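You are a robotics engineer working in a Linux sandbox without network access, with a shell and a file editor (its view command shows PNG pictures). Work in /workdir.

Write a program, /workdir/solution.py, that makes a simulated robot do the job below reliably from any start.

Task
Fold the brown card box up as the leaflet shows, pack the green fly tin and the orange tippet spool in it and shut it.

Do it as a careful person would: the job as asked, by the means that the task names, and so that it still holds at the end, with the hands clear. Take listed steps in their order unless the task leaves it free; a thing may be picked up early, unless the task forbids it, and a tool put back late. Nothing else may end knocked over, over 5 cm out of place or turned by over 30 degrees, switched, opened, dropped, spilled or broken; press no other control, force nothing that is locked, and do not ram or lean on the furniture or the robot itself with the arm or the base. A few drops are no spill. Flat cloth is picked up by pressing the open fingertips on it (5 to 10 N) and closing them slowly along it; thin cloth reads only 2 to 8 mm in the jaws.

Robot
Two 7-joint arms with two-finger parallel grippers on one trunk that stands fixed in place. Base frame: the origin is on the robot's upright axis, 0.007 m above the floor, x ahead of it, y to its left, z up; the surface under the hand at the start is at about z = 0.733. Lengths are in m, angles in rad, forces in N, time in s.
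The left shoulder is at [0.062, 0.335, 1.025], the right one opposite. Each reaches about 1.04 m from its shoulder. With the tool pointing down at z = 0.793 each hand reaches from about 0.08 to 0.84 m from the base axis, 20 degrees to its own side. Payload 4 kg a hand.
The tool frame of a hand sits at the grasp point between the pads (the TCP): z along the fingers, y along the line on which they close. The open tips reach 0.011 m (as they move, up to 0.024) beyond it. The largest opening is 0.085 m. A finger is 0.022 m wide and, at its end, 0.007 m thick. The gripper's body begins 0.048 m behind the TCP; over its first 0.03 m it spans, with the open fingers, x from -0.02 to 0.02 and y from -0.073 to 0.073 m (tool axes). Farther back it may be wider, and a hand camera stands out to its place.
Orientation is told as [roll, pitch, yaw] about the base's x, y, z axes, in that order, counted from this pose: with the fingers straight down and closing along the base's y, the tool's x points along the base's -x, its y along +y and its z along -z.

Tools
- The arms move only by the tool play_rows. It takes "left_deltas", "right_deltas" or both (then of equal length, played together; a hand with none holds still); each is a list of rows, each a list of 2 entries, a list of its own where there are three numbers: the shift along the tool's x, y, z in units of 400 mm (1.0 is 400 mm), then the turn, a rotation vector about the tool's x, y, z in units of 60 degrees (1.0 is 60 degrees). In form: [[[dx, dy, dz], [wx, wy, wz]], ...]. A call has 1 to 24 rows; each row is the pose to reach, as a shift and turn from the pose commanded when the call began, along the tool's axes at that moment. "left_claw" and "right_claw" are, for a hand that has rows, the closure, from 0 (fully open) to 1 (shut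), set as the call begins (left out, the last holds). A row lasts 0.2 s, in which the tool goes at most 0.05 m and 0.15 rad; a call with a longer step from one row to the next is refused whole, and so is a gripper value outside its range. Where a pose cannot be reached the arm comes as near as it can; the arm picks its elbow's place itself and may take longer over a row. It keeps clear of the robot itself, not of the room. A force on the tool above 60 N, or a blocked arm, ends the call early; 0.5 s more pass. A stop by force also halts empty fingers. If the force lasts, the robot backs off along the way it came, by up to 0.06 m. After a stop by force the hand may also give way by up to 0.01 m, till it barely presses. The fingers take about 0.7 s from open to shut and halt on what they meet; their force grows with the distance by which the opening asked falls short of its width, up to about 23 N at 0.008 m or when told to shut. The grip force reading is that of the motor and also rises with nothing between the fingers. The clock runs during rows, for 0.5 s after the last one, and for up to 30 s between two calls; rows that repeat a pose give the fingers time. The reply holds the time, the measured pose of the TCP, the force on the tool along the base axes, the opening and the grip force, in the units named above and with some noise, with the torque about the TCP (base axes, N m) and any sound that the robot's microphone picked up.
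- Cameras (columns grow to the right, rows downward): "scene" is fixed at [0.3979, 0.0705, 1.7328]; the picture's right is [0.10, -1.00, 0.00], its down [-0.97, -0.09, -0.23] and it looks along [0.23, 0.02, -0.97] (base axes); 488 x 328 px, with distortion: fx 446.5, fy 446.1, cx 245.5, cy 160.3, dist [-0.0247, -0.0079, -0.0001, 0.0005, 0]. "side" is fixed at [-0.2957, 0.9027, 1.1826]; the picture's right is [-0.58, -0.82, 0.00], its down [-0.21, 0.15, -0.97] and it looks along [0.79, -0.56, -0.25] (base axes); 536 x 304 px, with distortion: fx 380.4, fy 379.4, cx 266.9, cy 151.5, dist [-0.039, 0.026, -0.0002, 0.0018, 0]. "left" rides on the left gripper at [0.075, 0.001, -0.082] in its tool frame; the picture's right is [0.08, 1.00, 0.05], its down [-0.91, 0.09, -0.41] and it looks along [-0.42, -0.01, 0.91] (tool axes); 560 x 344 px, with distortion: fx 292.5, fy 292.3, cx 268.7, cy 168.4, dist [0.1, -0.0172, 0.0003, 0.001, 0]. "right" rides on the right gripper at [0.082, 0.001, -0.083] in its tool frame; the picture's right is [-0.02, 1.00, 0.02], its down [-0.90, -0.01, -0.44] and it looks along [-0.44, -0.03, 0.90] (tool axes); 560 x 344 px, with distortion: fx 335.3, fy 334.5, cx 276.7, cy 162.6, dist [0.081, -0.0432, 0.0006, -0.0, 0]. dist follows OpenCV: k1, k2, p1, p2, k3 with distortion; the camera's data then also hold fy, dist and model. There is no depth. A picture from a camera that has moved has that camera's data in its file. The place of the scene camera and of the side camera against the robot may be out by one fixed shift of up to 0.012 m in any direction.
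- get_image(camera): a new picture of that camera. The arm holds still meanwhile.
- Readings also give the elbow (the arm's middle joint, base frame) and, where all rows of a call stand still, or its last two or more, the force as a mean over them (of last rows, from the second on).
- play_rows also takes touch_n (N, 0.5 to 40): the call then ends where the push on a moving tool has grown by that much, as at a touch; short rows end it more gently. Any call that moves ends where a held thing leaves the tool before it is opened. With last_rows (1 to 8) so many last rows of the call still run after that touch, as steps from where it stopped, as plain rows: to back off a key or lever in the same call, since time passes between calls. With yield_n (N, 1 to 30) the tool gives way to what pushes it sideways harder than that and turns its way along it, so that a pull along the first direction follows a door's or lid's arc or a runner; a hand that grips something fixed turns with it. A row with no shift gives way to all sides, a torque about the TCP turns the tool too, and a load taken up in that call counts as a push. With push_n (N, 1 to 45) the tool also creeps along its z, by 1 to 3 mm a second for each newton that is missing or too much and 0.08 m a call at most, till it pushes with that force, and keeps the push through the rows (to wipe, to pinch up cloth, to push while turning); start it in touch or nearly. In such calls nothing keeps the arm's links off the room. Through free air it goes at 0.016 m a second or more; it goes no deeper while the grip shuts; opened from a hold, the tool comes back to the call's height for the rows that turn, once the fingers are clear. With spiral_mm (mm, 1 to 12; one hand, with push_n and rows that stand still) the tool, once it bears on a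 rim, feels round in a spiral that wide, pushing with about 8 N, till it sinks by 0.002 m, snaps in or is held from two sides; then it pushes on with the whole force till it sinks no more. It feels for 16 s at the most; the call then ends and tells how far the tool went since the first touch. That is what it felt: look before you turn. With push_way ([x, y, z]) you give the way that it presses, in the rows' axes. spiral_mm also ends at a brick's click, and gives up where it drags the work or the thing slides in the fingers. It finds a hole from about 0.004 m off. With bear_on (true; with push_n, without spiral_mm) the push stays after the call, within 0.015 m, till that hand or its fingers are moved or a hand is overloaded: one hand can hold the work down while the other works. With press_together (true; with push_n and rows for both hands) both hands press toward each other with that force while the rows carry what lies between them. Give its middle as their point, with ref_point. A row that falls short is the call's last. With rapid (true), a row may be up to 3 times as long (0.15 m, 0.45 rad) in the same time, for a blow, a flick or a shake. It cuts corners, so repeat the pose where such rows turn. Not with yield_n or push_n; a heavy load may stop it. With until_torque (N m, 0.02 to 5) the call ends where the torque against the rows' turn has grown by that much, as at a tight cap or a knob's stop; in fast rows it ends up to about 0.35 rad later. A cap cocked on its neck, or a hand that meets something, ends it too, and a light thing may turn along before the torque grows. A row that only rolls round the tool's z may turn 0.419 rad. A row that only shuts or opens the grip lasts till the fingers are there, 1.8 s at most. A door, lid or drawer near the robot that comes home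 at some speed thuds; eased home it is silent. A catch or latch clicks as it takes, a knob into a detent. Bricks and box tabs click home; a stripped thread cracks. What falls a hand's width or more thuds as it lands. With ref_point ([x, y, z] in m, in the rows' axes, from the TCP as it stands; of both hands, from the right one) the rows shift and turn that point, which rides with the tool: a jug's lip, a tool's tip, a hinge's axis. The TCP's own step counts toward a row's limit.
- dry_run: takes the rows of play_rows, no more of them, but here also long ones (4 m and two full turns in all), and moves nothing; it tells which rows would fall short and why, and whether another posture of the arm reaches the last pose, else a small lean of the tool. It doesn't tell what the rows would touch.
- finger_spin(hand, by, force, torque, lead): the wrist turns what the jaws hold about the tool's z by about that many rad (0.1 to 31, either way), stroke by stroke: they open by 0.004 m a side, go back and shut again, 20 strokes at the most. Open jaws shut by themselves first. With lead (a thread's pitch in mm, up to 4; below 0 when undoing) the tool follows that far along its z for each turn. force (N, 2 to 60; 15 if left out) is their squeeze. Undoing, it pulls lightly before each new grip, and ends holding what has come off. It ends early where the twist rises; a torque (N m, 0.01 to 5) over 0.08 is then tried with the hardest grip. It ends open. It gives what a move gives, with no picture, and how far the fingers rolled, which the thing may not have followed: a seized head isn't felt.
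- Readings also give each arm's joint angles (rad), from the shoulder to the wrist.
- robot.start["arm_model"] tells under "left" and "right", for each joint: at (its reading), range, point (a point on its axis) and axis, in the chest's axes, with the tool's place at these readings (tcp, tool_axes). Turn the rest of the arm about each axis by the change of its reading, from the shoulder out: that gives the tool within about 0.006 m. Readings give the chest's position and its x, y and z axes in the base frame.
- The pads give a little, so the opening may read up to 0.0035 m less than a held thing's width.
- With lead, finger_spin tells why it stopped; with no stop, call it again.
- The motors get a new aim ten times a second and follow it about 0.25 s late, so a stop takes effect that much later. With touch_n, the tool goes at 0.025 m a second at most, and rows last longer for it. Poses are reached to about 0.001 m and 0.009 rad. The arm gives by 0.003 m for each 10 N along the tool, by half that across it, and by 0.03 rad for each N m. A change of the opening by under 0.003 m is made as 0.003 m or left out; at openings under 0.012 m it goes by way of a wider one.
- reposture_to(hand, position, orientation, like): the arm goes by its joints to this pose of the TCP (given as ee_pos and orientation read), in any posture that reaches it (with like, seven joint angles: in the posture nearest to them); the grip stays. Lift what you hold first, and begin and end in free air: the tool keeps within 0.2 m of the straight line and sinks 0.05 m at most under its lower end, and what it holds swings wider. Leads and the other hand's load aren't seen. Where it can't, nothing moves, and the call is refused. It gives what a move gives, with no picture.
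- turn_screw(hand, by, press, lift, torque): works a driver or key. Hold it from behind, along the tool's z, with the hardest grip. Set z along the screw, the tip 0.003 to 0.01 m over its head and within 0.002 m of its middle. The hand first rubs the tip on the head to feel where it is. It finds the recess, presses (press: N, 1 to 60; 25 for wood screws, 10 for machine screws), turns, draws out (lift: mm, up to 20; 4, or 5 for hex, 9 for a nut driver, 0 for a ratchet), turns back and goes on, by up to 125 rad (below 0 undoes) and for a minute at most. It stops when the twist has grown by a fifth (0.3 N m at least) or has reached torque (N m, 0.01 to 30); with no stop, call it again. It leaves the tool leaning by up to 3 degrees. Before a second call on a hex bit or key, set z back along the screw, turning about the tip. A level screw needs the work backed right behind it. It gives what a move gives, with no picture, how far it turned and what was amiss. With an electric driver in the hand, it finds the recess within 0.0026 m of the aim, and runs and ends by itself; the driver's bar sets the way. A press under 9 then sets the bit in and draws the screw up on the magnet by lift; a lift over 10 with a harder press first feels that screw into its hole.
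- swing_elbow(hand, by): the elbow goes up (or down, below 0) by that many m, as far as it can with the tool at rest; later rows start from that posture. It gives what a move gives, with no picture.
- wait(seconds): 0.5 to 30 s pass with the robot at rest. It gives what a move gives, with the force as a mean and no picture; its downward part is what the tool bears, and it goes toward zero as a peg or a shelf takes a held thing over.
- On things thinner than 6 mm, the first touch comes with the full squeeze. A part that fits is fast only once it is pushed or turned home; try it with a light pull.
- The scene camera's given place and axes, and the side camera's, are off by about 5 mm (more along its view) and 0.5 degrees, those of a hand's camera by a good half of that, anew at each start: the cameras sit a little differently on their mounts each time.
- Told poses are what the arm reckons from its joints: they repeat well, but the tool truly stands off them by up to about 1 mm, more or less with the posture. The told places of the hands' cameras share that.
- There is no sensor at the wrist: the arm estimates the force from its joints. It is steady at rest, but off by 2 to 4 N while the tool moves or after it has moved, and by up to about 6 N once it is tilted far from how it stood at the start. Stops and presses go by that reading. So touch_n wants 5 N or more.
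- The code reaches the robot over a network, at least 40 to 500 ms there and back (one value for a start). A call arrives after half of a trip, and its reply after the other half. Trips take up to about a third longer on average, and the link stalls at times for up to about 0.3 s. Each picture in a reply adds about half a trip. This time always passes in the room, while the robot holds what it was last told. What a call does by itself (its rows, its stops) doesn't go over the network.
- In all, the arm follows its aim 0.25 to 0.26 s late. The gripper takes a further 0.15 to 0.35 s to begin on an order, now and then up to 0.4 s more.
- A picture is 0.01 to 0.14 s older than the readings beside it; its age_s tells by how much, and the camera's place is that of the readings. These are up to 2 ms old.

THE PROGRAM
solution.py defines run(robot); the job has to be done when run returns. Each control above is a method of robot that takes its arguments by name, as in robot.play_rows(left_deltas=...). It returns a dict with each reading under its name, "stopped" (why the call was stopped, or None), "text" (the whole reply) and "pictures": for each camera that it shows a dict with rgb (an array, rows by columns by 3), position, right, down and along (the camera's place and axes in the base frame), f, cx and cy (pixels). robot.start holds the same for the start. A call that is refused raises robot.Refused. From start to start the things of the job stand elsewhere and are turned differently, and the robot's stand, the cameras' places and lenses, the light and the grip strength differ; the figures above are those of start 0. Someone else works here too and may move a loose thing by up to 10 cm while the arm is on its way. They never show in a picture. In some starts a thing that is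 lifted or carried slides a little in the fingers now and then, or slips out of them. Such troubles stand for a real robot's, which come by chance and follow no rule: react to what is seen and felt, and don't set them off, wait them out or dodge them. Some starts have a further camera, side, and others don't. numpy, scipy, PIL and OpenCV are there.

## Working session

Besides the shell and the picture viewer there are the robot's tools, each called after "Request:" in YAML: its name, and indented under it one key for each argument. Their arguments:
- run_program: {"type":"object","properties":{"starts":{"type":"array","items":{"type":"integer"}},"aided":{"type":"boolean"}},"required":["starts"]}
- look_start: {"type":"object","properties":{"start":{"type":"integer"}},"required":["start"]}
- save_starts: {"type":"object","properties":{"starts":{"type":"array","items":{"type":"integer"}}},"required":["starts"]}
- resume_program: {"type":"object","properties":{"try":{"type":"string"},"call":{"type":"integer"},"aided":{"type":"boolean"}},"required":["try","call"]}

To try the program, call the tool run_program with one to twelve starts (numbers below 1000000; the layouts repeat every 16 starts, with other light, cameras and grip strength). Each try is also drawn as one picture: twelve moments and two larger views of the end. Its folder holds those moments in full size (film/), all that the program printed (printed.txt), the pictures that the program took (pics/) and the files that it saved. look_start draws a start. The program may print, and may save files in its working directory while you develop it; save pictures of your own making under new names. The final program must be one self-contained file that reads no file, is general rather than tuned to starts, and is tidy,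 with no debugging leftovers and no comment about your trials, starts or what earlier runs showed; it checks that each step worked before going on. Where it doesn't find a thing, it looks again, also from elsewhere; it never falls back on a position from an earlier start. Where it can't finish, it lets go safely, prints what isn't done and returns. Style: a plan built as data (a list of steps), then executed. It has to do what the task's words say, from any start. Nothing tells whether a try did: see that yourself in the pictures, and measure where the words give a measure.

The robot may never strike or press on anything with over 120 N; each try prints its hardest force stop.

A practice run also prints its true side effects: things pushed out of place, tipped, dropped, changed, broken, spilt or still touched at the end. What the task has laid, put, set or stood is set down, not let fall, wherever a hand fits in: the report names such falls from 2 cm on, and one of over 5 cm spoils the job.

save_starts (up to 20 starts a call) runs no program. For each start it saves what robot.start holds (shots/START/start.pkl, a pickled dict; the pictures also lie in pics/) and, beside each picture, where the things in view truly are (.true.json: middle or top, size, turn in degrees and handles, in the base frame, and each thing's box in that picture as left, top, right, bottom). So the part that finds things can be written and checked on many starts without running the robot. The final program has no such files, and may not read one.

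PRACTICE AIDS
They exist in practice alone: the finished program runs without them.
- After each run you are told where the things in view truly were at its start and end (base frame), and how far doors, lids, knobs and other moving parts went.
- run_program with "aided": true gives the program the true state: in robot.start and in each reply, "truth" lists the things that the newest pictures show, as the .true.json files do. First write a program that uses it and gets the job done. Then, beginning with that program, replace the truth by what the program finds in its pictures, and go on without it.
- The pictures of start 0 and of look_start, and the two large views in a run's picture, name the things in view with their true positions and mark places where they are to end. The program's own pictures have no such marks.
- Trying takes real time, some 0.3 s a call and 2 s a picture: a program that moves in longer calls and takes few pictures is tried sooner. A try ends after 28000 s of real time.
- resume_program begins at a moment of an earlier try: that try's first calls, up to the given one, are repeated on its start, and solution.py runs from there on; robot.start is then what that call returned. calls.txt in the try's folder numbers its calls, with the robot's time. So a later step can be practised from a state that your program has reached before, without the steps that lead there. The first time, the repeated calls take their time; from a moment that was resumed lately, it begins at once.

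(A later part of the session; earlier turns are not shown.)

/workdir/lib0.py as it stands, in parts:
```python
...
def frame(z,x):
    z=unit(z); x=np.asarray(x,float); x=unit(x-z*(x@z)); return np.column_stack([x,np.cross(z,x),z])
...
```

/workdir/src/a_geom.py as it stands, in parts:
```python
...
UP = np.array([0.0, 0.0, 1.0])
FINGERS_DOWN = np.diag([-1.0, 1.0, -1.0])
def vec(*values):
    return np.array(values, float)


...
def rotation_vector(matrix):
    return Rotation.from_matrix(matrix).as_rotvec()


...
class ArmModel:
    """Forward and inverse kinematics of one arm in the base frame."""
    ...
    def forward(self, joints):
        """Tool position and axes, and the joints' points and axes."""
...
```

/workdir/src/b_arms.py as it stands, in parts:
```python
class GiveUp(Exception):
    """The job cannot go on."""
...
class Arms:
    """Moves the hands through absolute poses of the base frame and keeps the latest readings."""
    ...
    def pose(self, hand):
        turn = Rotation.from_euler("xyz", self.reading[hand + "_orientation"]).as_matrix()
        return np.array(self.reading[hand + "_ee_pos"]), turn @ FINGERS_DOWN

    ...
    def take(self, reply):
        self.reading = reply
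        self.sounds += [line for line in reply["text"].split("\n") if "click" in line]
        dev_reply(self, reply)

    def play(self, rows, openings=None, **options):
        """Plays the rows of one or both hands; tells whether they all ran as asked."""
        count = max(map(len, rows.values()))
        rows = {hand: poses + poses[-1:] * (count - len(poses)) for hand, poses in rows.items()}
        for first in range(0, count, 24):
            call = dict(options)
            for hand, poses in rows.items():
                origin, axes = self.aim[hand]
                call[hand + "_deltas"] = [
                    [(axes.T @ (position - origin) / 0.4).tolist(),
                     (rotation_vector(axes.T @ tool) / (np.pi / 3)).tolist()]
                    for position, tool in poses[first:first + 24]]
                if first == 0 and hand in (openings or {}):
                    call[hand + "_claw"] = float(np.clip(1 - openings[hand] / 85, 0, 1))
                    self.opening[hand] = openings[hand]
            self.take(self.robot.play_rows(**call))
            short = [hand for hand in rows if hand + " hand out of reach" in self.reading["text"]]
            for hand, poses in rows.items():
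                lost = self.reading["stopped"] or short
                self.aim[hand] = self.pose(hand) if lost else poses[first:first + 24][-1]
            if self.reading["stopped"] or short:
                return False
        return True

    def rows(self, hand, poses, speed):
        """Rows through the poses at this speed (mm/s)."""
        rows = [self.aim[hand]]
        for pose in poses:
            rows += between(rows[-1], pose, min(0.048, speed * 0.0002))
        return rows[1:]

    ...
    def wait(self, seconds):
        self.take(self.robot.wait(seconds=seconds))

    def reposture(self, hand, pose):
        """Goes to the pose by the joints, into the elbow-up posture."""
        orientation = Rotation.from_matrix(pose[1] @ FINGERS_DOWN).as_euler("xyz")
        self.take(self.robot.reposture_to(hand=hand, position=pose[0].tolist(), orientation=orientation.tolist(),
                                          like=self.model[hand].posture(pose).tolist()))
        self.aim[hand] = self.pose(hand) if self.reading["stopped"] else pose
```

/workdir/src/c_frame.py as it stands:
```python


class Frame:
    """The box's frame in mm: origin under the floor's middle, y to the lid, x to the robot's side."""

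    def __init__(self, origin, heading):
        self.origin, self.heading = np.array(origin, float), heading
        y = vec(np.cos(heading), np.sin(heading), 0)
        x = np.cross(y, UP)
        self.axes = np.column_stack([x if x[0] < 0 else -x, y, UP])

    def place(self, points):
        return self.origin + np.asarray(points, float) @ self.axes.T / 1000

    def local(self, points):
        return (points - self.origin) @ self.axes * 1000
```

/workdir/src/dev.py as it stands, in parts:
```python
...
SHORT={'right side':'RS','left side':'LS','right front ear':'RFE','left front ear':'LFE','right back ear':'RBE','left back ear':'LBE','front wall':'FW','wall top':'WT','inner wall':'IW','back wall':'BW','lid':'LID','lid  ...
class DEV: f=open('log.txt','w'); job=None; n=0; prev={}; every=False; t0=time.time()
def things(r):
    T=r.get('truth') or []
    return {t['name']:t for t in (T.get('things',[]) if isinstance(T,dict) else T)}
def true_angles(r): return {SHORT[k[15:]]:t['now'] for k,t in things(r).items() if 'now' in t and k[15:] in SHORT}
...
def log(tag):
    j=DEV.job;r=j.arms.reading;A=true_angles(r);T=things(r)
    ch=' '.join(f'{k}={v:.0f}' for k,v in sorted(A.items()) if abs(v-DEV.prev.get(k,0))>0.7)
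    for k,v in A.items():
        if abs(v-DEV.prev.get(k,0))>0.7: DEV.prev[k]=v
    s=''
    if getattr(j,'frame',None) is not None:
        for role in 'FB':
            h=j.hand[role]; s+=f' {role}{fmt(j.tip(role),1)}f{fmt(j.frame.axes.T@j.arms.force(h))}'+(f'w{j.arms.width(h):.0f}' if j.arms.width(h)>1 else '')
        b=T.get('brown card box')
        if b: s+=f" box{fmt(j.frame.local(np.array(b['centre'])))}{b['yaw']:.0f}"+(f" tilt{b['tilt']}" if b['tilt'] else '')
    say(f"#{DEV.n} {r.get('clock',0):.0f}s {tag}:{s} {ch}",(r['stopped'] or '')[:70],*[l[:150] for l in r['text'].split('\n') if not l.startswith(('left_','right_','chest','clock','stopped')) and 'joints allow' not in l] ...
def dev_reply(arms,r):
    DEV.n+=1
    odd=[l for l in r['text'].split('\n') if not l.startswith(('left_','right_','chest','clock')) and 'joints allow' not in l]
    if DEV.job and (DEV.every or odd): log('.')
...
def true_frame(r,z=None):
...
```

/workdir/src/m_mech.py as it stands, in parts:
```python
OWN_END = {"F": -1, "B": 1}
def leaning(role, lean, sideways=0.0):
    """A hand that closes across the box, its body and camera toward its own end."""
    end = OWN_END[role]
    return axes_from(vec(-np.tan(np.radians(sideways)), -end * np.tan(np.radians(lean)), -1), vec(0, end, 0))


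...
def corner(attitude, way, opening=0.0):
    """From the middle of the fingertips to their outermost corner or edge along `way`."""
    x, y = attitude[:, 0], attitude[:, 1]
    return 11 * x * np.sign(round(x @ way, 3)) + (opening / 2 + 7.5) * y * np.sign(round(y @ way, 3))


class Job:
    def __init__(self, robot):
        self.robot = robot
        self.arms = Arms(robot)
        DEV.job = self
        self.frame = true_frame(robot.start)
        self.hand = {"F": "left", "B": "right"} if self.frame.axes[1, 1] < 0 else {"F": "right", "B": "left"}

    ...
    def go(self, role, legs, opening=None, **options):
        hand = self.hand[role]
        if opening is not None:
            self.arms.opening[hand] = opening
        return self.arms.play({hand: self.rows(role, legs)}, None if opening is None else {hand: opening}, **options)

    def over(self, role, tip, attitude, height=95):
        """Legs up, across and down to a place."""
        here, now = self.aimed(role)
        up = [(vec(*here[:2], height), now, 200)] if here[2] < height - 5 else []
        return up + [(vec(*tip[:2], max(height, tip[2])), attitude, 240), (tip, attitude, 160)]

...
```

View /workdir/runs/013_start10/film.png

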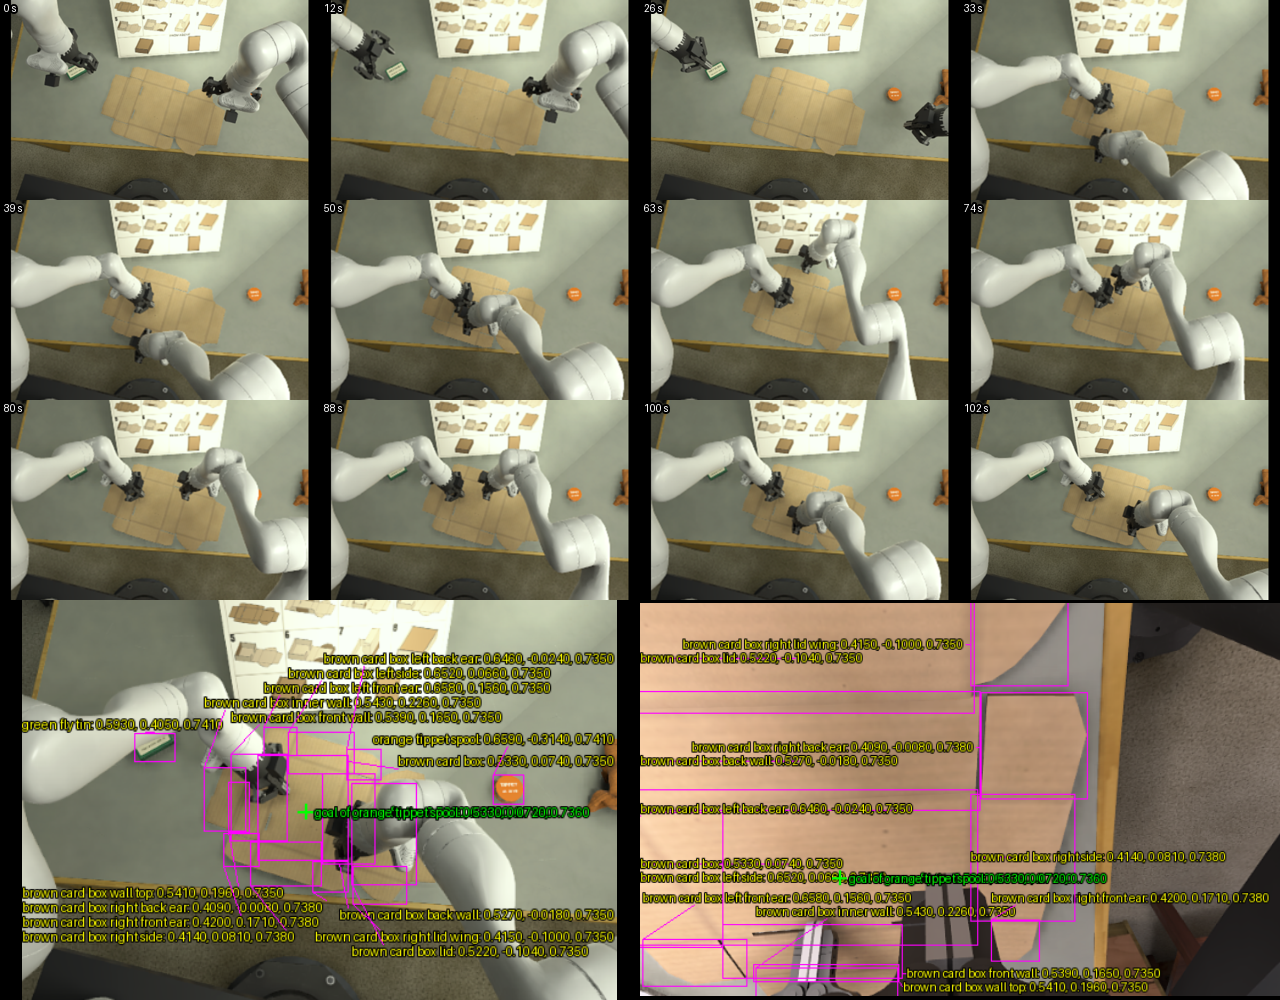

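```bash
cd /workdir && for r in 004 005 006 007 008; do echo "=== $r"; sed -n '/^def run/,$p' runs/${r}_start0/solution.py | cut -c1-200 | head -32; (cat runs/${r}_start0/log.txt 2>/dev/null || cat runs/${r}_start0/printed.txt) | cut -c1-150 | head -14; done
```

```text
=== 004
def run(robot):
    b=Bot(robot)
    def mv(*a,**k):
        r=b.move(*a,**k)
        print(a[0],r[a[0]+'_ee_pos'],r[a[0]+'_joint angles'],r['stopped'],[l for l in r['text'].split('\n') if 'reach' in l or 'short' in l])
        return r
    P=[]
    def pic(c):
        p=b.pic(c); P.append((c,p,{k:v for k,v in b.last.items() if k not in('pictures','truth')}))
    mv('left',[0.45,0.55,1.0])
    c=np.array([0.609,0.14,0.733]);Rb=Rot.from_euler('z',-154.5,degrees=True).as_matrix()
    for x,y in ((110,230),(110,90),(-20,90),(-20,230)):
        mv('right',c+Rb@[x/1e3-0.06,y/1e3,0.12],rpy2R([0,0.0,0.445])); pic('right')
    mv('right',[0.45,-0.3,1.0],rpy2R([0,0,0]))
    for x,y in ((110,-100),(-20,-100)):
        mv('left',c+Rb@[x/1e3-0.06,y/1e3,0.12],rpy2R([0,0.0,0.445])); pic('left')
    mv('left',[0.5,0.3,0.86],rpy2R([0,0,0]))
    mv('right',[0.45,-0.2,1.0],rpy2R([0,0,1.57]))
    mv('right',[0.5,0.05,1.02],rpy2R([0,-1.12,1.57]))
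    pic('right')
    mv('left',None,rpy2R([0,0,-0.785]));pic('right')
    mv('left',None,rpy2R([0,0,-1.571]));pic('right')
    mv('left',claw=0.5);pic('right')
    mv('left',claw=1);pic('right')
    mv('left',None,rpy2R([0,0,-2.356]));pic('right')
    mv('left',None,rpy2R([0,0,-3.14]));pic('right')
    mv('left',None,rpy2R([0,0,-4.712]));pic('right')
    mv('left',[0.5,0.14,0.93]);pic('right')
    mv('left',claw=0.5);pic('right')
    mv('left',claw=0.0);pic('right')
    mv('left',None,rpy2R([0,0,-3.14]),claw=1);pic('right')
    pickle.dump(P,open('P.pkl','wb'))
left [0.451, 0.5486, 0.9994] [0.058, 0.454, 0.859, 1.571, -0.353, 1.283, -2.286] None []
right [0.6629, -0.0893, 0.8529] [0.155, 1.065, -0.644, 0.881, 0.569, 1.337, 2.937] None []
right [0.6029, 0.0366, 0.8534] [0.386, 1.075, -0.625, 0.848, 0.56, 1.349, 2.731] None []
right [0.6646, 0.066, 0.8522] [0.571, 1.377, -0.579, 0.044, 0.576, 1.724, 2.991] None ['right hand out of reach, approached as far as the arm can: row
right [0.724, -0.0605, 0.8524] [0.297, 1.365, -1.241, 0.237, 1.203, 1.693, 3.061] None []
right [0.3946, -0.3267, 0.9987] [-0.988, 0.792, -1.777, 1.869, 0.775, 1.499, 2.203] None []
left [0.5207, 0.2087, 0.8539] [0.939, 0.908, 1.222, 1.714, -0.916, 1.208, -3.054] None []
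left [0.6383, 0.264, 0.8536] [0.641, 1.094, 1.25, 1.283, -1.019, 1.433, -3.063] None []
left [0.5005, 0.3, 0.8605] [0.81, 0.862, 1.276, 1.827, -0.906, 1.183, -2.368] None []
right [0.3945, -0.2269, 0.999] [-0.408, 1.258, -2.197, 1.833, 1.056, 2.047, 3.06] None []
right [0.4364, -0.0154, 1.0163] [-0.009, 1.892, -2.829, 1.96, 1.639, 1.899, 3.058] None ['right hand out of reach, approached as far as the arm can: r
left [0.5001, 0.299, 0.8604] [0.747, 0.763, 1.105, 1.822, -0.782, 1.075, -1.695] None []
left [0.5002, 0.3001, 0.8597] [0.658, 0.677, 0.918, 1.822, -0.644, 0.976, -1.031] None []
left [0.5002, 0.2999, 0.8598] [0.66, 0.677, 0.92, 1.822, -0.646, 0.976, -1.035] None []
=== 005
def run(robot):
    b=Bot(robot)
    c=np.array([0.6088,0.1398,0.733]);Rb=Rot.from_euler('z',-154.55,degrees=True).as_matrix()
    def tip(h):
        p,R=b.meas(h); return Rb.T@(p+R[:,2]*0.024-c)*1e3
    def log(tag):
        r=b.last
        print(tag,*[f"{h[0]} {np.round(tip(h),1)} F{np.round(Rb.T@r.get(h+'_mean force',r[h+'_contact_force']),1)}" for h in('left','right')],r['stopped'],{k:v for k,v in angles(r).items() if k=='box'
    def pose(t,R): 
        R=Rb@R; return c+Rb@np.array(t,float)/1e3-R[:,2]*0.024,R
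    def mv(h,t,R,tag='',**k):
        b.move(h,*pose(t,R),**k); log(tag)
    b.move('left',[0.5,0.45,0.95],rpy2R([0,0,-1.2]),claw=1)
    b.move('right',[0.45,-0.25,0.95],rpy2R([0,0,0.8]),claw=1)
    b.pic('scene')
    RL=frame([0.15,0.35,-1],[-0.3,-1,0]);RR=frame([0,0,-1],[1,0,0])
    mv('left',[40,-10,60],RL);mv('left',[40,-10,15],RL)
    mv('left',[40,-10,-2],RL,'touch',touch_n=8,step=0.002)
    print(b.last['text'])
    t=tip('left');mv('left',t+[0,0,-5],RL,'press')
    mv('right',[165,10,80],RR);mv('right',[165,10,10],RR)
    mv('right',[165,10,-5],RR,'touch',touch_n=6,step=0.002)
    for z in (-1,0,0.5,1): mv('right',[165,10,z],RR,'z%g'%z)
    for x in (160,159,158,157,156,155): mv('right',[x,10,1],RR,'x%g'%x)
    rad=155-11-91.5
    for a in (5,10,20,30,40,50):
        mv('right',[91.5+11+rad*np.cos(np.radians(a)),10,1+rad*np.sin(np.radians(a))],RR,'a%g'%a,step=0.003)
    for x in (125,115,104,125,140,104,95,90,140):
        mv('right',[x,10,35],RR,'x%g'%x,step=0.005)
    b.last=robot.wait(seconds=5);log('w5')
    b.last=robot.wait(seconds=20);log('w20')
 l [ 39.1 -10.   61.1] F[-1.2  2.   1.1] r [311.  283.8 192.7] F[0.6 0.1 0. ] None {'box': ([0.609, 0.14, 0.734], -155.0, 0)} []
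 l [40.1 -9.2 14.5] F[-1.2  3.1 -1.1] r [311.  283.8 192.7] F[-0.7 -0.5 -0.3] None {'box': ([0.609, 0.14, 0.734], -155.0, 0)} []
touch l [40.1 -9.   6.5] F[-1.5  3.3  0.5] r [311.  283.8 192.7] F[-0.3  0.  -0.4] stopped in row 8 (left hand): the force on the tool changed by as m
clock: 11.2
left_ee_pos: [0.5685, 0.1393, 0.7619]
left_orientation: [-0.049, -0.363, -1.403]
left_contact_force: [2.8, -2.3, 0.5]
left_moment: [0.41, 0.33, -0.3]
left_gripper_width: 0.0
left_grasp_force: 18.4
left_joint angles: [0.23, 0.86, 0.122, 1.625, -0.719, 0.724, -1.318]
left_elbow: [0.3719, 0.263, 1.2989]
right_ee_pos: [0.4498, -0.2501, 0.9497]
right_orientation: [-0.002, -0.004, 0.797]
=== 006
def run(robot):
    e=Ex(robot,[0.6088,0.1398,0.733],-154.55);b=e.b;mv=e.mv;log=e.log
    b.move('left',[0.5,0.45,0.95],rpy2R([0,0,-1.2]),claw=1)
    b.move('right',[0.45,-0.25,0.95],rpy2R([0,0,0.8]),claw=1)
    b.pic('scene')
    RL=frame([0.15,0.35,-1],[-0.3,-1,0]);RR=frame([0,0,-1],[1,0,0])
    mv('left',[10,-10,60],RL);mv('left',[10,-10,15],RL)
    mv('left',[10,-10,0],RL,'press',step=0.003)
    mv('right',[165,10,80],RR);mv('right',[165,10,10],RR);mv('right',[165,10,0.5],RR,step=0.003)
    for x in (158,157,156,155,154): mv('right',[x,10,0.5],RR,'x%g'%x)
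    rad=154-11-91.5
    for a in (5,10,20,30,40,50):
        mv('right',[91.5+11+rad*np.cos(np.radians(a)),10,1+rad*np.sin(np.radians(a))],RR,'a%g'%a,step=0.003)
    for x in (125,135,150,115,104,125,140,104,95,90,140,80,70,140):
        mv('right',[x,10,30],RR,'x%g'%x,step=0.005)
    b.last=robot.wait(seconds=5);log('w5')
    b.last=robot.wait(seconds=20);log('w20')
press l[9.9 -9.0 6.1] F[2 0 12] r[311.3 283.7 192.9] F[-1 0 0]   ([0 0 1] -155.0 0)
x158 l[9.9 -8.9 6.1] F[2 0 12] r[158.3 10.0 0.9] F[1 0 0]   ([0 0 1] -155.0 0)
x157 l[9.8 -8.8 6.1] F[2 0 12] r[157.4 10.5 0.8] F[2 0 -1]   ([0 0 1] -155.0 0)
x156 l[9.5 -8.9 6.1] F[1 0 11] r[156.8 10.2 0.8] F[3 1 -1]   ([0 0 1] -155.0 0)
x155 l[8.5 -8.8 5.9] F[0 1 10] r[155.5 10.5 0.8] F[5 0 -1]   ([-1 0 1] -154.0 0)
x154 l[8.0 -8.6 5.9] F[-1 1 10] r[155.0 10.4 0.8] F[4 1 -1]   ([-2 1 1] -154.0 0)
a5 l[7.9 -8.5 6.3] F[-1 1 10] r[152.9 10.5 6.0] F[0 0 -1]   ([-2 1 1] -154.0 0)
a10 l[7.9 -8.5 6.3] F[-1 1 10] r[153.2 10.2 10.4] F[-1 0 -2]   ([-2 1 1] -154.0 0)
a20 l[7.9 -8.5 6.3] F[-1 1 10] r[150.6 10.4 18.9] F[-1 0 -4]   ([-2 1 1] -154.0 0)
a30 l[7.9 -8.5 6.3] F[-1 1 10] r[147.3 10.2 27.6] F[-1 -1 -2]   ([-2 1 1] -154.0 0)
a40 l[7.9 -8.5 6.3] F[-1 1 10] r[141.6 10.2 34.1] F[0 0 -2]   ([-2 1 1] -154.0 0)
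a50 l[7.9 -8.5 6.3] F[-1 1 10] r[136.0 10.2 40.9] F[0 1 -1]   ([-2 1 1] -154.0 0)
x125 l[7.9 -8.5 6.3] F[-1 1 10] r[124.8 10.4 30.1] F[0 -1 -1]   ([-2 1 1] -154.0 0)
x135 l[7.9 -8.5 6.3] F[-1 1 10] r[134.7 10.5 29.8] F[-1 1 0]   ([-2 1 1] -154.0 0)
=== 007
def run(robot):
    e=Ex(robot,[0.6088,0.1398,0.733],-154.55);b=e.b;mv=e.mv;log=e.log
    print(sorted(angles(robot.start)),file=e.f)
    b.move('left',[0.45,0.55,0.95],rpy2R([0,0,-1.2]),claw=1)
    b.move('right',[0.45,-0.35,0.95],rpy2R([0,0,0.8]),claw=1)
    b.pic('scene')
    print(sorted(angles(b.lastpic)),file=e.f)
    RL=frame([0.15,0.35,-1],[-0.3,-1,0]);RR=frame([0,0,-1],[1,0,0])
    mv('left',[10,-5,60],RL);mv('left',[10,-5,15],RL)
    print(sorted(angles(b.last)),file=e.f)
    mv('left',[10,-5,-6],RL,'press',step=0.003)
    mv('right',[165,0,80],RR);mv('right',[165,0,10],RR);mv('right',[165,0,0],RR,step=0.003)
    for x in (158,156,154,152): mv('right',[x,0,0],RR,'x%g'%x)
    rad=152-11-91.5
    for a in (1,2,3,4,5,7,10,15,20,30,40,50):
        mv('right',[91.5+11+rad*np.cos(np.radians(a)),0,rad*np.sin(np.radians(a))],RR,'a%g'%a,step=0.002)
    for x in (125,135,150,115,104,125,140,104,95,90,140,80,140):
        mv('right',[x,10,30],RR,'x%g'%x,step=0.005)
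    b.last=robot.wait(seconds=5);log('w5')
    b.last=robot.wait(seconds=10);log('w10')
['BW', 'FL', 'FW', 'IW', 'LFE', 'LID', 'LS', 'RBE', 'RFE', 'RS', 'RW', 'WT', 'box']
['FL', 'FW', 'IW', 'LFE', 'RBE', 'RFE', 'RW', 'WT', 'box']
['BW', 'FW', 'IW', 'LBE', 'LFE', 'LID', 'LS', 'RBE', 'RFE', 'RS', 'RW', 'WT', 'box']
press l[9.5 -4.4 5.9] F[5 -4 21] r[354.7 373.9 193.4] F[0 -1 -1]   ([0 0 1] -155.0 0)
x158 l[9.3 -4.3 5.9] F[3 -3 21] r[158.2 -0.1 0.2] F[0 0 0]   ([0 0 1] -155.0 0)
x156 l[9.3 -4.3 5.9] F[3 -3 20] r[156.9 0.1 0.3] F[2 0 1]   ([0 0 1] -155.0 0)
x154 l[8.3 -3.9 5.7] F[2 -2 20] r[156.0 -0.1 0.1] F[4 -1 0]   ([-1 0 1] -155.0 0)
x152 l[6.9 -3.9 6.0] F[1 -1 19] r[154.3 0.0 0.1] F[7 1 1]   ([-3 1 1] -155.0 0)
a1 l[6.9 -3.9 6.0] F[1 -1 19] r[154.3 0.0 0.2] F[6 2 -1]  RS=0.1 ([-3 1 1] -155.0 0)
a2 l[6.9 -3.9 6.0] F[1 -1 19] r[154.0 0.0 0.8] F[5 1 -1]  RS=1.1 ([-3 1 1] -155.0 0)
a3 l[6.8 -3.8 6.0] F[1 -1 19] r[154.0 0.0 0.8] F[5 1 -1]  RS=1.2 ([-3 1 1] -155.0 0)
a4 l[6.8 -3.8 6.0] F[1 -1 19] r[154.2 0.0 2.2] F[5 2 -2]  RS=2.2 ([-3 1 1] -155.0 0)
a5 l[6.8 -3.8 6.0] F[1 -1 19] r[154.2 0.0 2.9] F[6 1 -2]  RS=3.1 ([-3 1 1] -155.0 0)
a7 l[6.8 -3.8 6.0] F[0 -1 19] r[153.9 0.2 4.5] F[6 1 -4]  RS=4.8 ([-3 1 1] -155.0 0)
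=== 008
def run(robot):
    e=Ex(robot,[0.6088,0.1398,0.733],-154.55);b=e.b;mv=e.mv;log=e.log
    b.move('left',[0.45,0.55,0.95],rpy2R([0,0,-1.2]),claw=1)
    b.move('right',[0.45,-0.35,0.95],rpy2R([0,0,0.8]),claw=1)
    RL=frame([0.15,0.35,-1],[-0.3,-1,0]);RR=frame([0,0,-1],[1,0,0])
    mv('left',[10,-5,60],RL);mv('left',[10,-5,15],RL)
    mv('left',[10,-5,-14],RL,'press',step=0.003)
    mv('right',[165,0,80],RR);mv('right',[165,0,10],RR);mv('right',[165,0,-1.5],RR,step=0.003)
    for x in (158,152,149,146): mv('right',[x,0,-1.5],RR,'x%g'%x,step=0.003)
    rad=55
    for a in (2,5,7,9,11,13,15,17,20,25,30,40,50):
        k=11.5 if a<21 else max(2,11.5-(a-20)*0.4)
        mv('right',[91.5+11-k+rad*np.cos(np.radians(a)),0,-1.5+rad*np.sin(np.radians(a))],RR,'a%g'%a,step=0.002)
    for x in (125,135,150,115,104,125,140,104,95,90,140,80,140):
        mv('right',[x,10,30],RR,'x%g'%x,step=0.005)
    b.last=robot.wait(seconds=5);log('w5')
    b.last=robot.wait(seconds=10);log('w10')
press l[9.7 -4.3 5.7] F[8 -7 34] r[354.8 373.8 193.3] F[0 1 0]   ([0 0 1] -155.0 0)
x158 l[9.5 -4.0 5.7] F[7 -6 34] r[158.9 -0.1 -0.9] F[1 1 1]   ([-1 0 1] -155.0 0)
x152 l[8.7 -3.5 5.9] F[6 -5 34] r[156.0 0.3 -0.6] F[8 0 2]   ([-1 0 1] -155.0 0)
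x149 l[7.1 -3.1 5.8] F[4 -4 32] r[154.5 0.6 -0.4] F[10 3 4]   ([-3 1 1] -155.0 0)
x146 l[5.0 -2.9 6.0] F[2 -3 31] r[152.5 0.0 -0.5] F[12 3 5]   ([-5 2 1] -155.0 0)
a2 l[5.0 -2.9 6.0] F[2 -3 31] r[152.4 -0.0 -0.5] F[11 2 2]   ([-5 2 1] -155.0 0)
a5 l[4.9 -2.8 6.0] F[2 -3 31] r[151.9 0.4 0.9] F[9 2 -2]  RS=1.2 ([-5 1 1] -155.0 0)
a7 l[4.8 -2.8 6.0] F[2 -3 31] r[152.1 0.6 2.2] F[9 1 -1]  RS=2.8 ([-5 1 1] -155.0 0)
a9 l[4.7 -2.7 6.0] F[2 -3 31] r[151.8 0.4 4.0] F[9 1 -2]  RS=4.6 ([-5 1 1] -155.0 0)
a11 l[4.7 -2.7 6.0] F[2 -3 31] r[151.4 -0.0 6.7] F[9 1 -3]  RS=7.2 ([-5 1 1] -155.0 0)
a13 l[4.7 -2.7 6.0] F[1 -3 31] r[151.2 0.2 8.2] F[9 0 -4]  RS=9.1 ([-5 1 1] -155.0 0)
a15 l[4.5 -2.4 5.8] F[1 -3 31] r[150.7 0.2 9.7] F[11 0 -3]  RS=10.5 ([-6 2 1] -155.0 0)
a17 l[4.2 -2.4 5.8] F[1 -2 31] r[150.1 0.5 11.5] F[9 1 -3]  RS=12.5 ([-6 2 1] -155.0 0)
a20 l[4.1 -2.3 5.8] F[1 -2 31] r[149.4 0.4 14.3] F[8 0 -3]  RS=15.2 ([-6 2 1] -155.0 0)
```

```bash
cd /workdir
cat > B <<'E'
#!/bin/bash
cd /workdir
python3 - "$@" > src/_state.py <<'P'
import sys,pickle,base64,glob,json
if len(sys.argv)>2:
    d=glob.glob(f'runs/{int(sys.argv[1]):03d}_*')[0]
    S=[json.loads(l) for l in open(d+'/state.jsonl')]
    s=[x for x in S if x['n']==int(sys.argv[2])][-1]
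    s['start']=S[0]['start']
    print('\nRESUME =',repr(s))
else: print('\nRESUME = None')
P
cat src/a_geom.py src/b_arms.py src/c_frame.py src/_state.py src/dev.py src/m_mech.py e1.py > solution.py; python3 -m py_compile solution.py
E
python3 - <<'E'
import re
s=open('src/b_arms.py').read()
s=s.replace("        dev_reply(self, reply)\n","        DEV.n += 1  # dev\n")
s=s.replace("""            if self.reading["stopped"] or short:
""","""            dev_reply(self)  # dev
            if self.reading["stopped"] or short:
""")
s=s.replace("""        self.take(self.robot.wait(seconds=seconds))
""","""        self.take(self.robot.wait(seconds=seconds))
        dev_reply(self)  # dev
""")
s+="        dev_reply(self)  # dev\n"
open('src/b_arms.py','w').write(s)
s=open('src/dev.py').read()
a=s.index('def dev_reply');b=s.index('PIV=')
s=s[:a]+'''def odd_lines(r): return [l for l in r['text'].split('\\n') if l and not l.startswith(('left_','right_','chest','clock')) and 'joints allow' not in l and 'so far' not in l]
import json
DEV.sf=open('state.jsonl','w')
def dev_reply(arms):
    r=arms.reading
    s={'n':DEV.n,'aim':{h:[p[0].tolist(),p[1].tolist()] for h,p in arms.aim.items()},'opening':{h:float(v) for h,v in arms.opening.items()},'r':{k:v for k,v in r.items() if k.startswith(('left_','right_'))}}
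    if DEV.job is not None and getattr(DEV.job,'frame',None) is not None: s['frame']=[DEV.job.frame.origin.tolist(),float(DEV.job.frame.heading)]
    if not getattr(DEV,'began',0): s['start']={k:arms.robot.start[k] for k in ('arm_model','chest position','chest axes')}; DEV.began=1
    print(json.dumps(s),file=DEV.sf,flush=True)
    if DEV.job and (DEV.every or odd_lines(r)): log('.')
def dev_begin(robot):
    if RESUME:
        robot.start.update(RESUME['start']); DEV.n=RESUME['n']
def dev_resume(job):
    DEV.job=job
    if RESUME:
        job.arms.aim={h:(np.array(p[0]),np.array(p[1])) for h,p in RESUME['aim'].items()}; job.arms.opening=RESUME['opening']
        job.frame=Frame(*RESUME['frame'])
def snap(*cams):
    for c in cams:
        DEV.job.robot.get_image(camera=DEV.job.hand.get(c,c)); DEV.n+=1
'''+s[b:]
s=s.replace("""*[l[:150] for l in r['text'].split('\\n') if not l.startswith(('left_','right_','chest','clock','stopped')) and 'joints allow' not in l])""","""*[l[:150] for l in odd_lines(r) if not l.startswith('stopped')])""")
s=s.replace("""    return {t['name']:t for t in (T.get('things',[]) if isinstance(T,dict) else T)}""","""    DEV.T.update({t['name']:t for t in (T.get('things',[]) if isinstance(T,dict) else T)})
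    return DEV.T""").replace("class DEV: ","class DEV: T={}; ")
open('src/dev.py','w').write(s)

s=open('src/m_mech.py').read()
s=s.replace("""        self.arms = Arms(robot)
        DEV.job = self
        self.frame = true_frame(robot.start)
""","""        dev_begin(robot)
        self.arms = Arms(robot)
        if not RESUME: self.frame = true_frame(robot.start)
        dev_resume(self)
""")
s=s.replace("""        return self.arms.play({hand: self.rows(role, legs)}, None if opening is None else {hand: opening}, **options)
""","""        if not self.arms.play({hand: self.rows(role, legs)}, None if opening is None else {hand: opening}, **options) and not options:
            raise GiveUp("stopped")
""")
open('src/m_mech.py','w').write(s)
E
cat > e1.py <<'E'
def run(robot):
    j=Job(robot)
    for r in 'FB':
        j.arms.opening[j.hand[r]]=0
        j.arms.reposture(j.hand[r],j.pose(r,vec(0,50+OWN_END[r]*280,150),leaning(r,20)));log('rep')
    j.arms.play({h:[j.arms.aim[h]] for h in j.arms.aim},{h:0 for h in j.arms.aim})
    # compliance data: press on the bare table with shear
    for r,spots in (('F',[(-40,-215,25,0),(-175,-60,10,0)]),('B',[(40,320,10,0),(-180,60,30,-10)])):
        for x,y,lean,sw in spots:
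            att=leaning(r,lean,-sw); tip=vec(x,y,0)-corner(att,-UP)
            j.go(r,j.over(r,tip+6*UP,att,60));log('above')
            for d in ((0,0,-3),(0,0,-9),(0,0,-16),(6,0,-16),(-6,0,-16),(0,6,-16),(0,-6,-16),(0,0,-9),(0,0,6)):
                j.go(r,[(tip+d,att,40)]*3);log(str(d))
        j.go(r,j.over(r,vec(0,50+OWN_END[r]*280,150),leaning(r,20),60))
E
./B
```

```text
(no output)
```

Request:
run_program:
  starts: [10]
  aided: true

```text
start 10: the program ran to its end; ended at 88 s after 45 calls; force stops 0; side effects: none; picture: runs/014_start10/film.png
truly, at the start (base frame, m): brown card box middle [0.519, 0.074, 0.735], turned 176.0 degrees; green fly tin middle [0.593, 0.405, 0.741], turned -45.0 degrees; brown card box inside top [0.519, 0.072, 0.736], turned 176.0 degrees; orange tippet spool middle [0.659, -0.314, 0.741], turned -74.0 degrees; brown card box lid flap middle [0.5, -0.185, 0.735], turned to -0.0 degrees (shut 90.0, open 0.0); brown card box lid middle [0.506, -0.104, 0.735], turned to -0.0 degrees (shut 90.0, open 0.0); brown card box left lid wing middle [0.613, -0.114, 0.735], turned to 0.0 degrees (shut 90.0, open 0.0); brown card box back wall middle [0.512, -0.017, 0.735], turned to -0.0 degrees (shut 90.0, open 0.0); brown card box right lid wing middle [0.399, -0.099, 0.735], turned to 0.0 degrees (shut 90.0, open 0.0); brown card box inner wall middle [0.53, 0.227, 0.735], turned to -0.0 degrees (shut 90.0, open 0.0); brown card box left back ear middle [0.631, -0.024, 0.735], turned to 0.0 degrees (shut 90.0, open 0.0); brown card box wall top middle [0.528, 0.197, 0.735], turned to -0.0 degrees (shut 90.0, open 0.0); brown card box front wall middle [0.525, 0.166, 0.735], turned to -0.0 degrees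 (shut 90.0, open 0.0); brown card box right back ear middle [0.394, -0.007, 0.735], turned to 0.0 degrees (shut 90.0, open 0.0); brown card box right front ear middle [0.407, 0.173, 0.735], turned to -0.0 degrees (shut 90.0, open 0.0); brown card box left front ear middle [0.644, 0.156, 0.735], turned to -0.0 degrees (shut 90.0, open 0.0)
truly, at the end (base frame, m): brown card box middle [0.519, 0.074, 0.735], turned 176.0 degrees; green fly tin middle [0.593, 0.405, 0.741], turned -45.0 degrees; brown card box inside top [0.519, 0.072, 0.736], turned 176.0 degrees; orange tippet spool middle [0.659, -0.314, 0.741], turned -74.0 degrees; brown card box lid flap middle [0.5, -0.185, 0.735], turned to -0.0 degrees (shut 90.0, open 0.0); brown card box inner wall middle [0.53, 0.227, 0.735], turned to -0.0 degrees (shut 90.0, open 0.0); brown card box wall top middle [0.528, 0.197, 0.735], turned to -0.0 degrees (shut 90.0, open 0.0); brown card box front wall middle [0.525, 0.166, 0.735], turned to -0.0 degrees (shut 90.0, open 0.0); brown card box lid middle [0.506, -0.104, 0.735], turned to -0.0 degrees (shut 90.0, open 0.0); brown card box right front ear middle [0.407, 0.173, 0.735], turned to -0.0 degrees (shut 90.0, open 0.0); brown card box left lid wing middle [0.613, -0.114, 0.735], turned to 0.0 degrees (shut 90.0, open 0.0); brown card box left front ear middle [0.644, 0.156, 0.735], turned to -0.0 degrees (shut 90.0, open 0.0); brown card box right lid wing middle [0.399, -0.099, 0.735], turned to 0.0 degrees (shut 90.0, open 0.0); brown card box back wall middle [0.512, -0.017, 0.735], turned to -0.0 degrees (shut 90.0, open 0.0); brown card box right side middle [0.4, 0.083, 0.735], turned to -0.0 degrees (shut 90.0, open 0.0); brown card box left side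 middle [0.638, 0.066, 0.735], turned to -0.0 degrees (shut 90.0, open 0.0)
truly, parts that move: brown card box lid flap turns from 90 (shut) to 0 (open) degrees: -0 at the start, -0 to -0 on the way, -0 at the end; brown card box lid turns from 90 (shut) to 0 (open) degrees: -0 at the start, -0 to -0 on the way, -0 at the end; brown card box left lid wing turns from 90 (shut) to 0 (open) degrees: 0 at the start, 0 to 0 on the way, 0 at the end; brown card box back wall turns from 90 (shut) to 0 (open) degrees: -0 at the start, -0 to -0 on the way, -0 at the end; brown card box right lid wing turns from 90 (shut) to 0 (open) degrees: 0 at the start, 0 to 0 on the way, 0 at the end; brown card box inner wall turns from 90 (shut) to 0 (open) degrees: -0 at the start, -0 to -0 on the way, -0 at the end; brown card box left back ear turns from 90 (shut) to 0 (open) degrees: 0 at the start, 0 to 0 on the way, 0 at the end; brown card box wall top turns from 90 (shut) to 0 (open) degrees: -0 at the start, -0 to -0 on the way, -0 at the end
```

```bash
cd /workdir && ./L 110 | head -24; head -5 $(ls -d runs/* | tail -1)/calls.txt | cut -c1-200; cat > fitk.py <<'E'
import json,sys,glob,numpy as np
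exec(open('src/a_geom.py').read())
from scipy.optimize import least_squares
D=[]
for d in sys.argv[1:]:
    S=[json.loads(l) for l in open(glob.glob(f'runs/{int(d):03d}_*')[0]+'/state.jsonl')]
    M={h:ArmModel(S[0]['start'],h) for h in('left','right')}
    for s in S:
        for h in M:
            r=s['r'];F=np.array(r.get(h+'_mean force',r[h+'_contact_force']))
            if np.linalg.norm(F)<6: continue
            q=np.array(r[h+'_joint angles']);p,R,pts,ax=M[h].forward(q)
            J=np.vstack([np.cross(ax,p-pts).T,ax.T])
            Rm=Rotation.from_euler('xyz',r[h+'_orientation']).as_matrix()@FINGERS_DOWN
            e=np.r_[np.array(r[h+'_ee_pos'])-s['aim'][h][0],rotation_vector(Rm@np.array(s['aim'][h][1]).T)]
            W=np.r_[F,np.cross(R[:,2]*0.024,F)]
            D.append((J,e,W))
def res(c):
    c=c[[0,0,0,0,1,1,1]] if len(c)==2 else c
    return np.concatenate([(J@(c*(J.T@W))/1000-e)*[1e3,1e3,1e3,200,200,200] for J,e,W in D])
for n in (2,7):
    f=least_squares(res,np.ones(n));print(1000/f.x,np.sqrt((f.fun.reshape(-1,6)**2).mean(0)).round(2),len(D))
E
python3 fitk.py 14
```

```text
#1 12s rep: F[-0.5 -229.6 150.1]f[1 -1 -0]w85 B[-19.7 222.1 286.3]f[-0 0 -0]w85 box[-0 0 1]176  
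#2 24s rep: F[-0.5 -229.6 150.2]f[1 -1 0]w85 B[0.0 330.1 149.7]f[-1 1 -0]w85 box[-0 0 1]176  
#4 27s above: F[-40.5 -205.0 10.3]f[0 -1 0] B[-0.0 330.1 149.7]f[-1 1 -1] box[-0 0 1]176  
#5 29s (0, 0, -3): F[-39.3 -204.8 4.4]f[1 -2 7] B[0.2 330.2 149.7]f[-1 1 -1] box[-0 0 1]176  
#6 30s (0, 0, -9): F[-39.3 -204.8 4.3]f[4 -2 18] B[0.3 330.4 149.8]f[-1 1 -1] box[-0 0 1]176  
#7 31s (0, 0, -16): F[-39.4 -204.8 4.3]f[8 -3 31] B[0.4 330.4 150.1]f[-1 1 -1] box[-0 0 1]176  
#8 32s (6, 0, -16): F[-39.2 -204.8 4.4]f[1 -1 28] B[0.2 330.4 150.0]f[-1 1 -1] box[-0 0 1]176  
#9 34s (-6, 0, -16): F[-39.4 -204.9 4.4]f[20 -3 35] B[0.6 330.3 150.3]f[-1 1 -1] box[-0 0 1]176  
#10 35s (0, 6, -16): F[-39.5 -204.7 4.3]f[13 -7 32] B[0.6 330.3 150.2]f[-1 1 -1] box[-0 0 1]176  
#11 36s (0, -6, -16): F[-39.4 -204.8 4.5]f[9 5 30] B[0.4 330.3 150.1]f[-1 1 -1] box[-0 0 1]176  
#12 38s (0, 0, -9): F[-39.5 -204.7 4.4]f[7 -1 18] B[0.2 330.2 150.0]f[-1 1 -1] box[-0 0 1]176  
#13 39s (0, 0, 6): F[-39.4 -204.9 10.6]f[2 -1 0] B[0.1 330.0 149.7]f[-1 1 -1] box[-0 0 1]176  
#14 42s above: F[-175.4 -48.9 7.9]f[0 -1 0] B[-0.0 330.0 149.8]f[-1 2 -1] box[-0 0 1]176  
#15 43s (0, 0, -3): F[-175.2 -49.4 1.8]f[3 -2 5] B[0.2 330.0 149.8]f[-1 2 -1] box[-0 0 1]176  
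#16 44s (0, 0, -9): F[-175.2 -49.5 1.8]f[7 -3 14] B[0.4 330.2 150.0]f[-1 2 -1] box[-0 0 1]176  
#17 46s (0, 0, -16): F[-175.2 -49.4 1.8]f[12 -4 23] B[0.4 330.4 150.2]f[-1 2 -1] box[-0 0 1]176  
#18 47s (6, 0, -16): F[-175.2 -49.4 1.8]f[1 -2 19] B[0.1 330.3 150.0]f[-1 2 -1] box[-0 0 1]176  
#19 48s (-6, 0, -16): F[-179.3 -48.5 1.9]f[16 -4 25] B[0.4 330.4 150.3]f[-1 2 -1] box[-0 0 1]176  
#20 50s (0, 6, -16): F[-179.3 -48.6 1.8]f[6 -8 21] B[0.2 330.2 150.1]f[-1 2 -1] box[-0 0 1]176  
#21 51s (0, -6, -16): F[-179.3 -48.5 2.0]f[1 3 19] B[0.1 330.3 150.0]f[-1 2 -1] box[-0 0 1]176  
#22 52s (0, 0, -9): F[-179.3 -48.5 2.0]f[-3 -1 9] B[-0.1 330.3 149.9]f[-1 2 -1] box[-0 0 1]176  
#23 54s (0, 0, 6): F[-175.1 -49.3 8.1]f[1 -1 -0] B[0.0 330.0 149.6]f[-1 2 -1] box[-0 0 1]176  
#25 58s above: F[0.4 -230.1 150.1]f[1 -3 1] B[40.7 309.6 7.6]f[-0 1 -1] box[-0 0 1]176  
#26 59s (0, 0, -3): F[0.4 -230.1 150.1]f[1 -2 1] B[39.7 308.9 0.8]f[-0 -0 4] box[-0 0 1]176  
1 12.2 s reposture_to
2 23.8 s reposture_to
3 25.6 s play_rows
4 27.2 s play_rows
5 28.6 s play_rows
[655.71680804 271.53147119] [2.66 2.21 3.66 1.54 1.47 0.71] 30
[ 4.85191749e+02  4.89957071e+02 -4.39453776e+03 -1.26024360e+03
  2.26946275e+02  1.73249097e+02  2.68921261e-01] [1.92 1.88 2.07 1.72 1.12 0.85] 30
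```

```bash
cd /workdir && cat >> fitk.py <<'E'
np.set_printoptions(precision=1,suppress=True,linewidth=200)
f=least_squares(res,np.ones(2))
for (J,e,W),r in zip(D,f.fun.reshape(-1,6)): print(W[:3],e*1e3,r*[1,1,1,5,5,5])
E
python3 fitk.py 14; python3 -c "
import json
S=[json.loads(l) for l in open('runs/014_start10/state.jsonl')]
for s in S[3:13]: print(s['r']['left_joint angles'],s['r']['left_contact_force'],s['r']['left_moment'],s['r'].get('left_mean force'))"
```

```text
[655.71680804 271.53147119] [2.66 2.21 3.66 1.54 1.47 0.71] 30
[ 4.85191749e+02  4.89957071e+02 -4.39453776e+03 -1.26024360e+03
  2.26946275e+02  1.73249097e+02  2.68921261e-01] [1.92 1.88 2.07 1.72 1.12 0.85] 30
[-0.8  1.6  6.6] [-0.6 -0.3  2.8  2.6  3.5 -4.2] [ 2.1  0.8 -0.  -2.9 -7.8  5.2]
[-4.1  2.5 18.1] [-0.6 -0.3  8.7  2.5  1.6 -3.4] [ 2.7 -0.5 -1.5 -6.7 -8.8  2.8]
[-8.2  3.2 31.1] [-0.6 -0.2 15.7  0.3 -0.  -2.6] [ 3.  -2.5 -3.5 -9.7 -9.5 -0.4]
[-1.1  0.8 28.4] [  5.   -0.6  15.7  -1.6 -12.6  -3.6] [ 2.5 -2.8 -2.4 -6.9 -8.6  4.4]
[-19.4   3.9  35.4] [-6.2  0.3 15.7  1.5 16.3 -5.2] [ -0.1  -5.   -4.9 -16.   -5.4  -6.4]
[-12.8   7.6  32. ] [-0.1  5.6 15.7  5.4  1.4 -0.4] [ -0.5  -4.6  -5.2 -10.5  -4.1  -2.2]
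[-9.8 -4.4 30.1] [ -0.9  -5.9  15.7 -13.6   1.   -6.6] [ 0.  -5.2 -3.4 -7.1 -2.2 -5. ]
[-6.5  1.5 18.3] [-0.5 -0.2  8.7 -3.7  0.3 -2.6] [ 0.3 -2.2 -2.  -3.1 -2.  -1. ]
[-2.7  1.9  5.2] [0.2 0.2 2.9 3.7 1.7 1.1] [ 0.1  0.8 -0.3 -3.3 -2.4 -0.8]
[-6.9  3.4 13.6] [0.2 0.2 8.9 5.7 1.6 1.1] [ 0.3  0.1 -1.7 -7.5 -3.7 -1.8]
[-11.5   4.9  23.2] [ 0.2  0.1 15.9  5.7  1.6  1.1] [  0.7  -0.9  -3.1 -10.5  -6.2  -2.8]
[-0.8  2.3 18.8] [  5.8  -0.3  15.9   2.4 -16.    2.2] [ 2.2 -0.9 -1.3 -9.9 -7.9 -0.5]
[-15.2   4.8  24.8] [-1.6 -0.6 16.   4.9  4.6  1.6] [  0.   -1.5  -3.4 -10.7  -2.9  -5.4]
[-5.6  8.3 20.6] [ 4.5  4.7 15.9 13.9 -9.9  3.9] [  1.4   0.9  -3.2 -11.6  -5.    0.3]
[-1.4 -3.  18.5] [  3.5  -6.8  16.   -6.3 -11.4  -0.4] [  2.7  -1.6  -0.5 -10.3 -11.2  -2.7]
[2.9 0.3 9.5] [  3.9  -0.9   9.   -0.5 -13.8  -0.1] [ 2.9 -0.   0.2 -5.  -6.1  2.1]
[-2.8 -1.  18.2] [ 0.3  0.3  7.7 -0.7 -1.9  0.5] [ 1.9  0.8 -3.4  3.7 -5.5  0. ]
[-6.3 -1.9 34. ] [ 0.2  0.3 14.7 -1.7 -2.8  0.3] [ 2.7  1.9 -7.1  7.8 -8.2  1.3]
[ 1.1 -0.3 31.1] [  5.9  -0.1  14.7  -0.7 -16.7   1.9] [  3.9   2.   -5.7   5.4 -10.4  -3.3]
[-13.4  -1.4  36.7] [-5.4  0.7 14.6 -2.9  9.1  0.4] [ 1.3  3.1 -8.2 11.6 -4.   5.8]
[-4.6  8.2 33.3] [ 0.6  6.  14.7  8.1 -5.5  4. ] [ 2.2  3.  -6.   5.2 -6.3  5.1]
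[-6.8 -9.8 35. ] [ -0.1  -5.4  14.6 -12.8  -3.   -3.8] [ 4.   2.2 -7.4 13.  -9.8 -0.8]
[-2.7 -1.6 18.9] [ 0.3  0.3  7.7  0.3 -2.  -1.5] [ 2.2  0.5 -3.3  2.4 -6.3  1.5]
[-3.3 -3.8  9. ] [-0.1 -0.   6.5  2.6 -0.7  0. ] [ 2.8 -0.2 -0.5  0.6 -6.4 -1.4]
[-7.1 -5.9 17.1] [-0.1 -0.  13.5  4.7 -2.4  1. ] [ 3.9  1.5 -2.1  3.1 -9.2 -1.2]
[ 1.5 -3.9 15.1] [  5.4  -0.4  13.4   7.2 -17.1  -2.3] [  5.9  -0.5   1.3   0.7 -10.1  -7.9]
[-9.9 -4.5 18.6] [-1.9  1.9 13.5  6.5  2.9  5. ] [  3.    3.   -1.4   4.7 -10.3  -0.1]
[ 3.4  4.  12.5] [  4.    7.2  13.3  17.2 -16.7   2.6] [ 4.2 -0.3  2.3 -2.  -8.  -6. ]
[-5.2 -9.1 17.6] [ 3.4 -4.3 13.3 -0.2 -6.9 -3.4] [  4.4   1.1  -1.2   4.4 -10.9  -3.3]
[3.2 0.6 5.8] [ 3.7  1.5  6.4  5.9 -9.3 -1.9] [ 2.4 -0.6  1.3 -0.4 -6.2 -3.5]
[-0.188, 0.899, -0.04, 1.543, -0.517, 0.878, -0.967] [-0.1, 1.0, 0.4] [-0.09, 0.01, 0.08] None
[-0.19, 0.909, -0.042, 1.546, -0.52, 0.866, -0.958] [-0.9, 1.6, 6.5] [-0.05, 0.27, -0.06] [-0.85, 1.59, 6.63]
[-0.19, 0.909, -0.044, 1.548, -0.52, 0.864, -0.956] [-4.1, 2.5, 18.2] [-0.04, 0.38, -0.04] [-4.14, 2.5, 18.09]
[-0.192, 0.911, -0.044, 1.546, -0.522, 0.866, -0.955] [-8.2, 3.2, 31.3] [-0.02, 0.47, -0.03] [-8.19, 3.2, 31.09]
[-0.197, 0.904, -0.051, 1.564, -0.529, 0.845, -0.941] [-1.0, 0.8, 28.3] [-0.06, 0.11, 0.03] [-1.08, 0.78, 28.38]
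[-0.199, 0.92, -0.061, 1.525, -0.49, 0.881, -0.99] [-19.6, 3.8, 35.6] [0.2, 0.51, 0.06] [-19.36, 3.89, 35.4]
[-0.202, 0.911, -0.065, 1.548, -0.497, 0.853, -0.979] [-12.9, 7.7, 31.9] [0.25, 0.21, 0.14] [-12.75, 7.59, 31.97]
[-0.22, 0.918, -0.077, 1.541, -0.503, 0.866, -0.96] [-9.8, -4.5, 30.1] [-0.19, 0.23, 0.22] [-9.83, -4.36, 30.15]
[-0.208, 0.913, -0.07, 1.546, -0.501, 0.859, -0.97] [-6.5, 1.6, 18.1] [0.01, 0.14, 0.12] [-6.51, 1.5, 18.31]
[-0.206, 0.899, -0.066, 1.548, -0.499, 0.867, -0.979] [-2.2, 1.3, -0.3] [-0.16, -0.19, 0.09] [-1.92, 1.37, 0.12]
```

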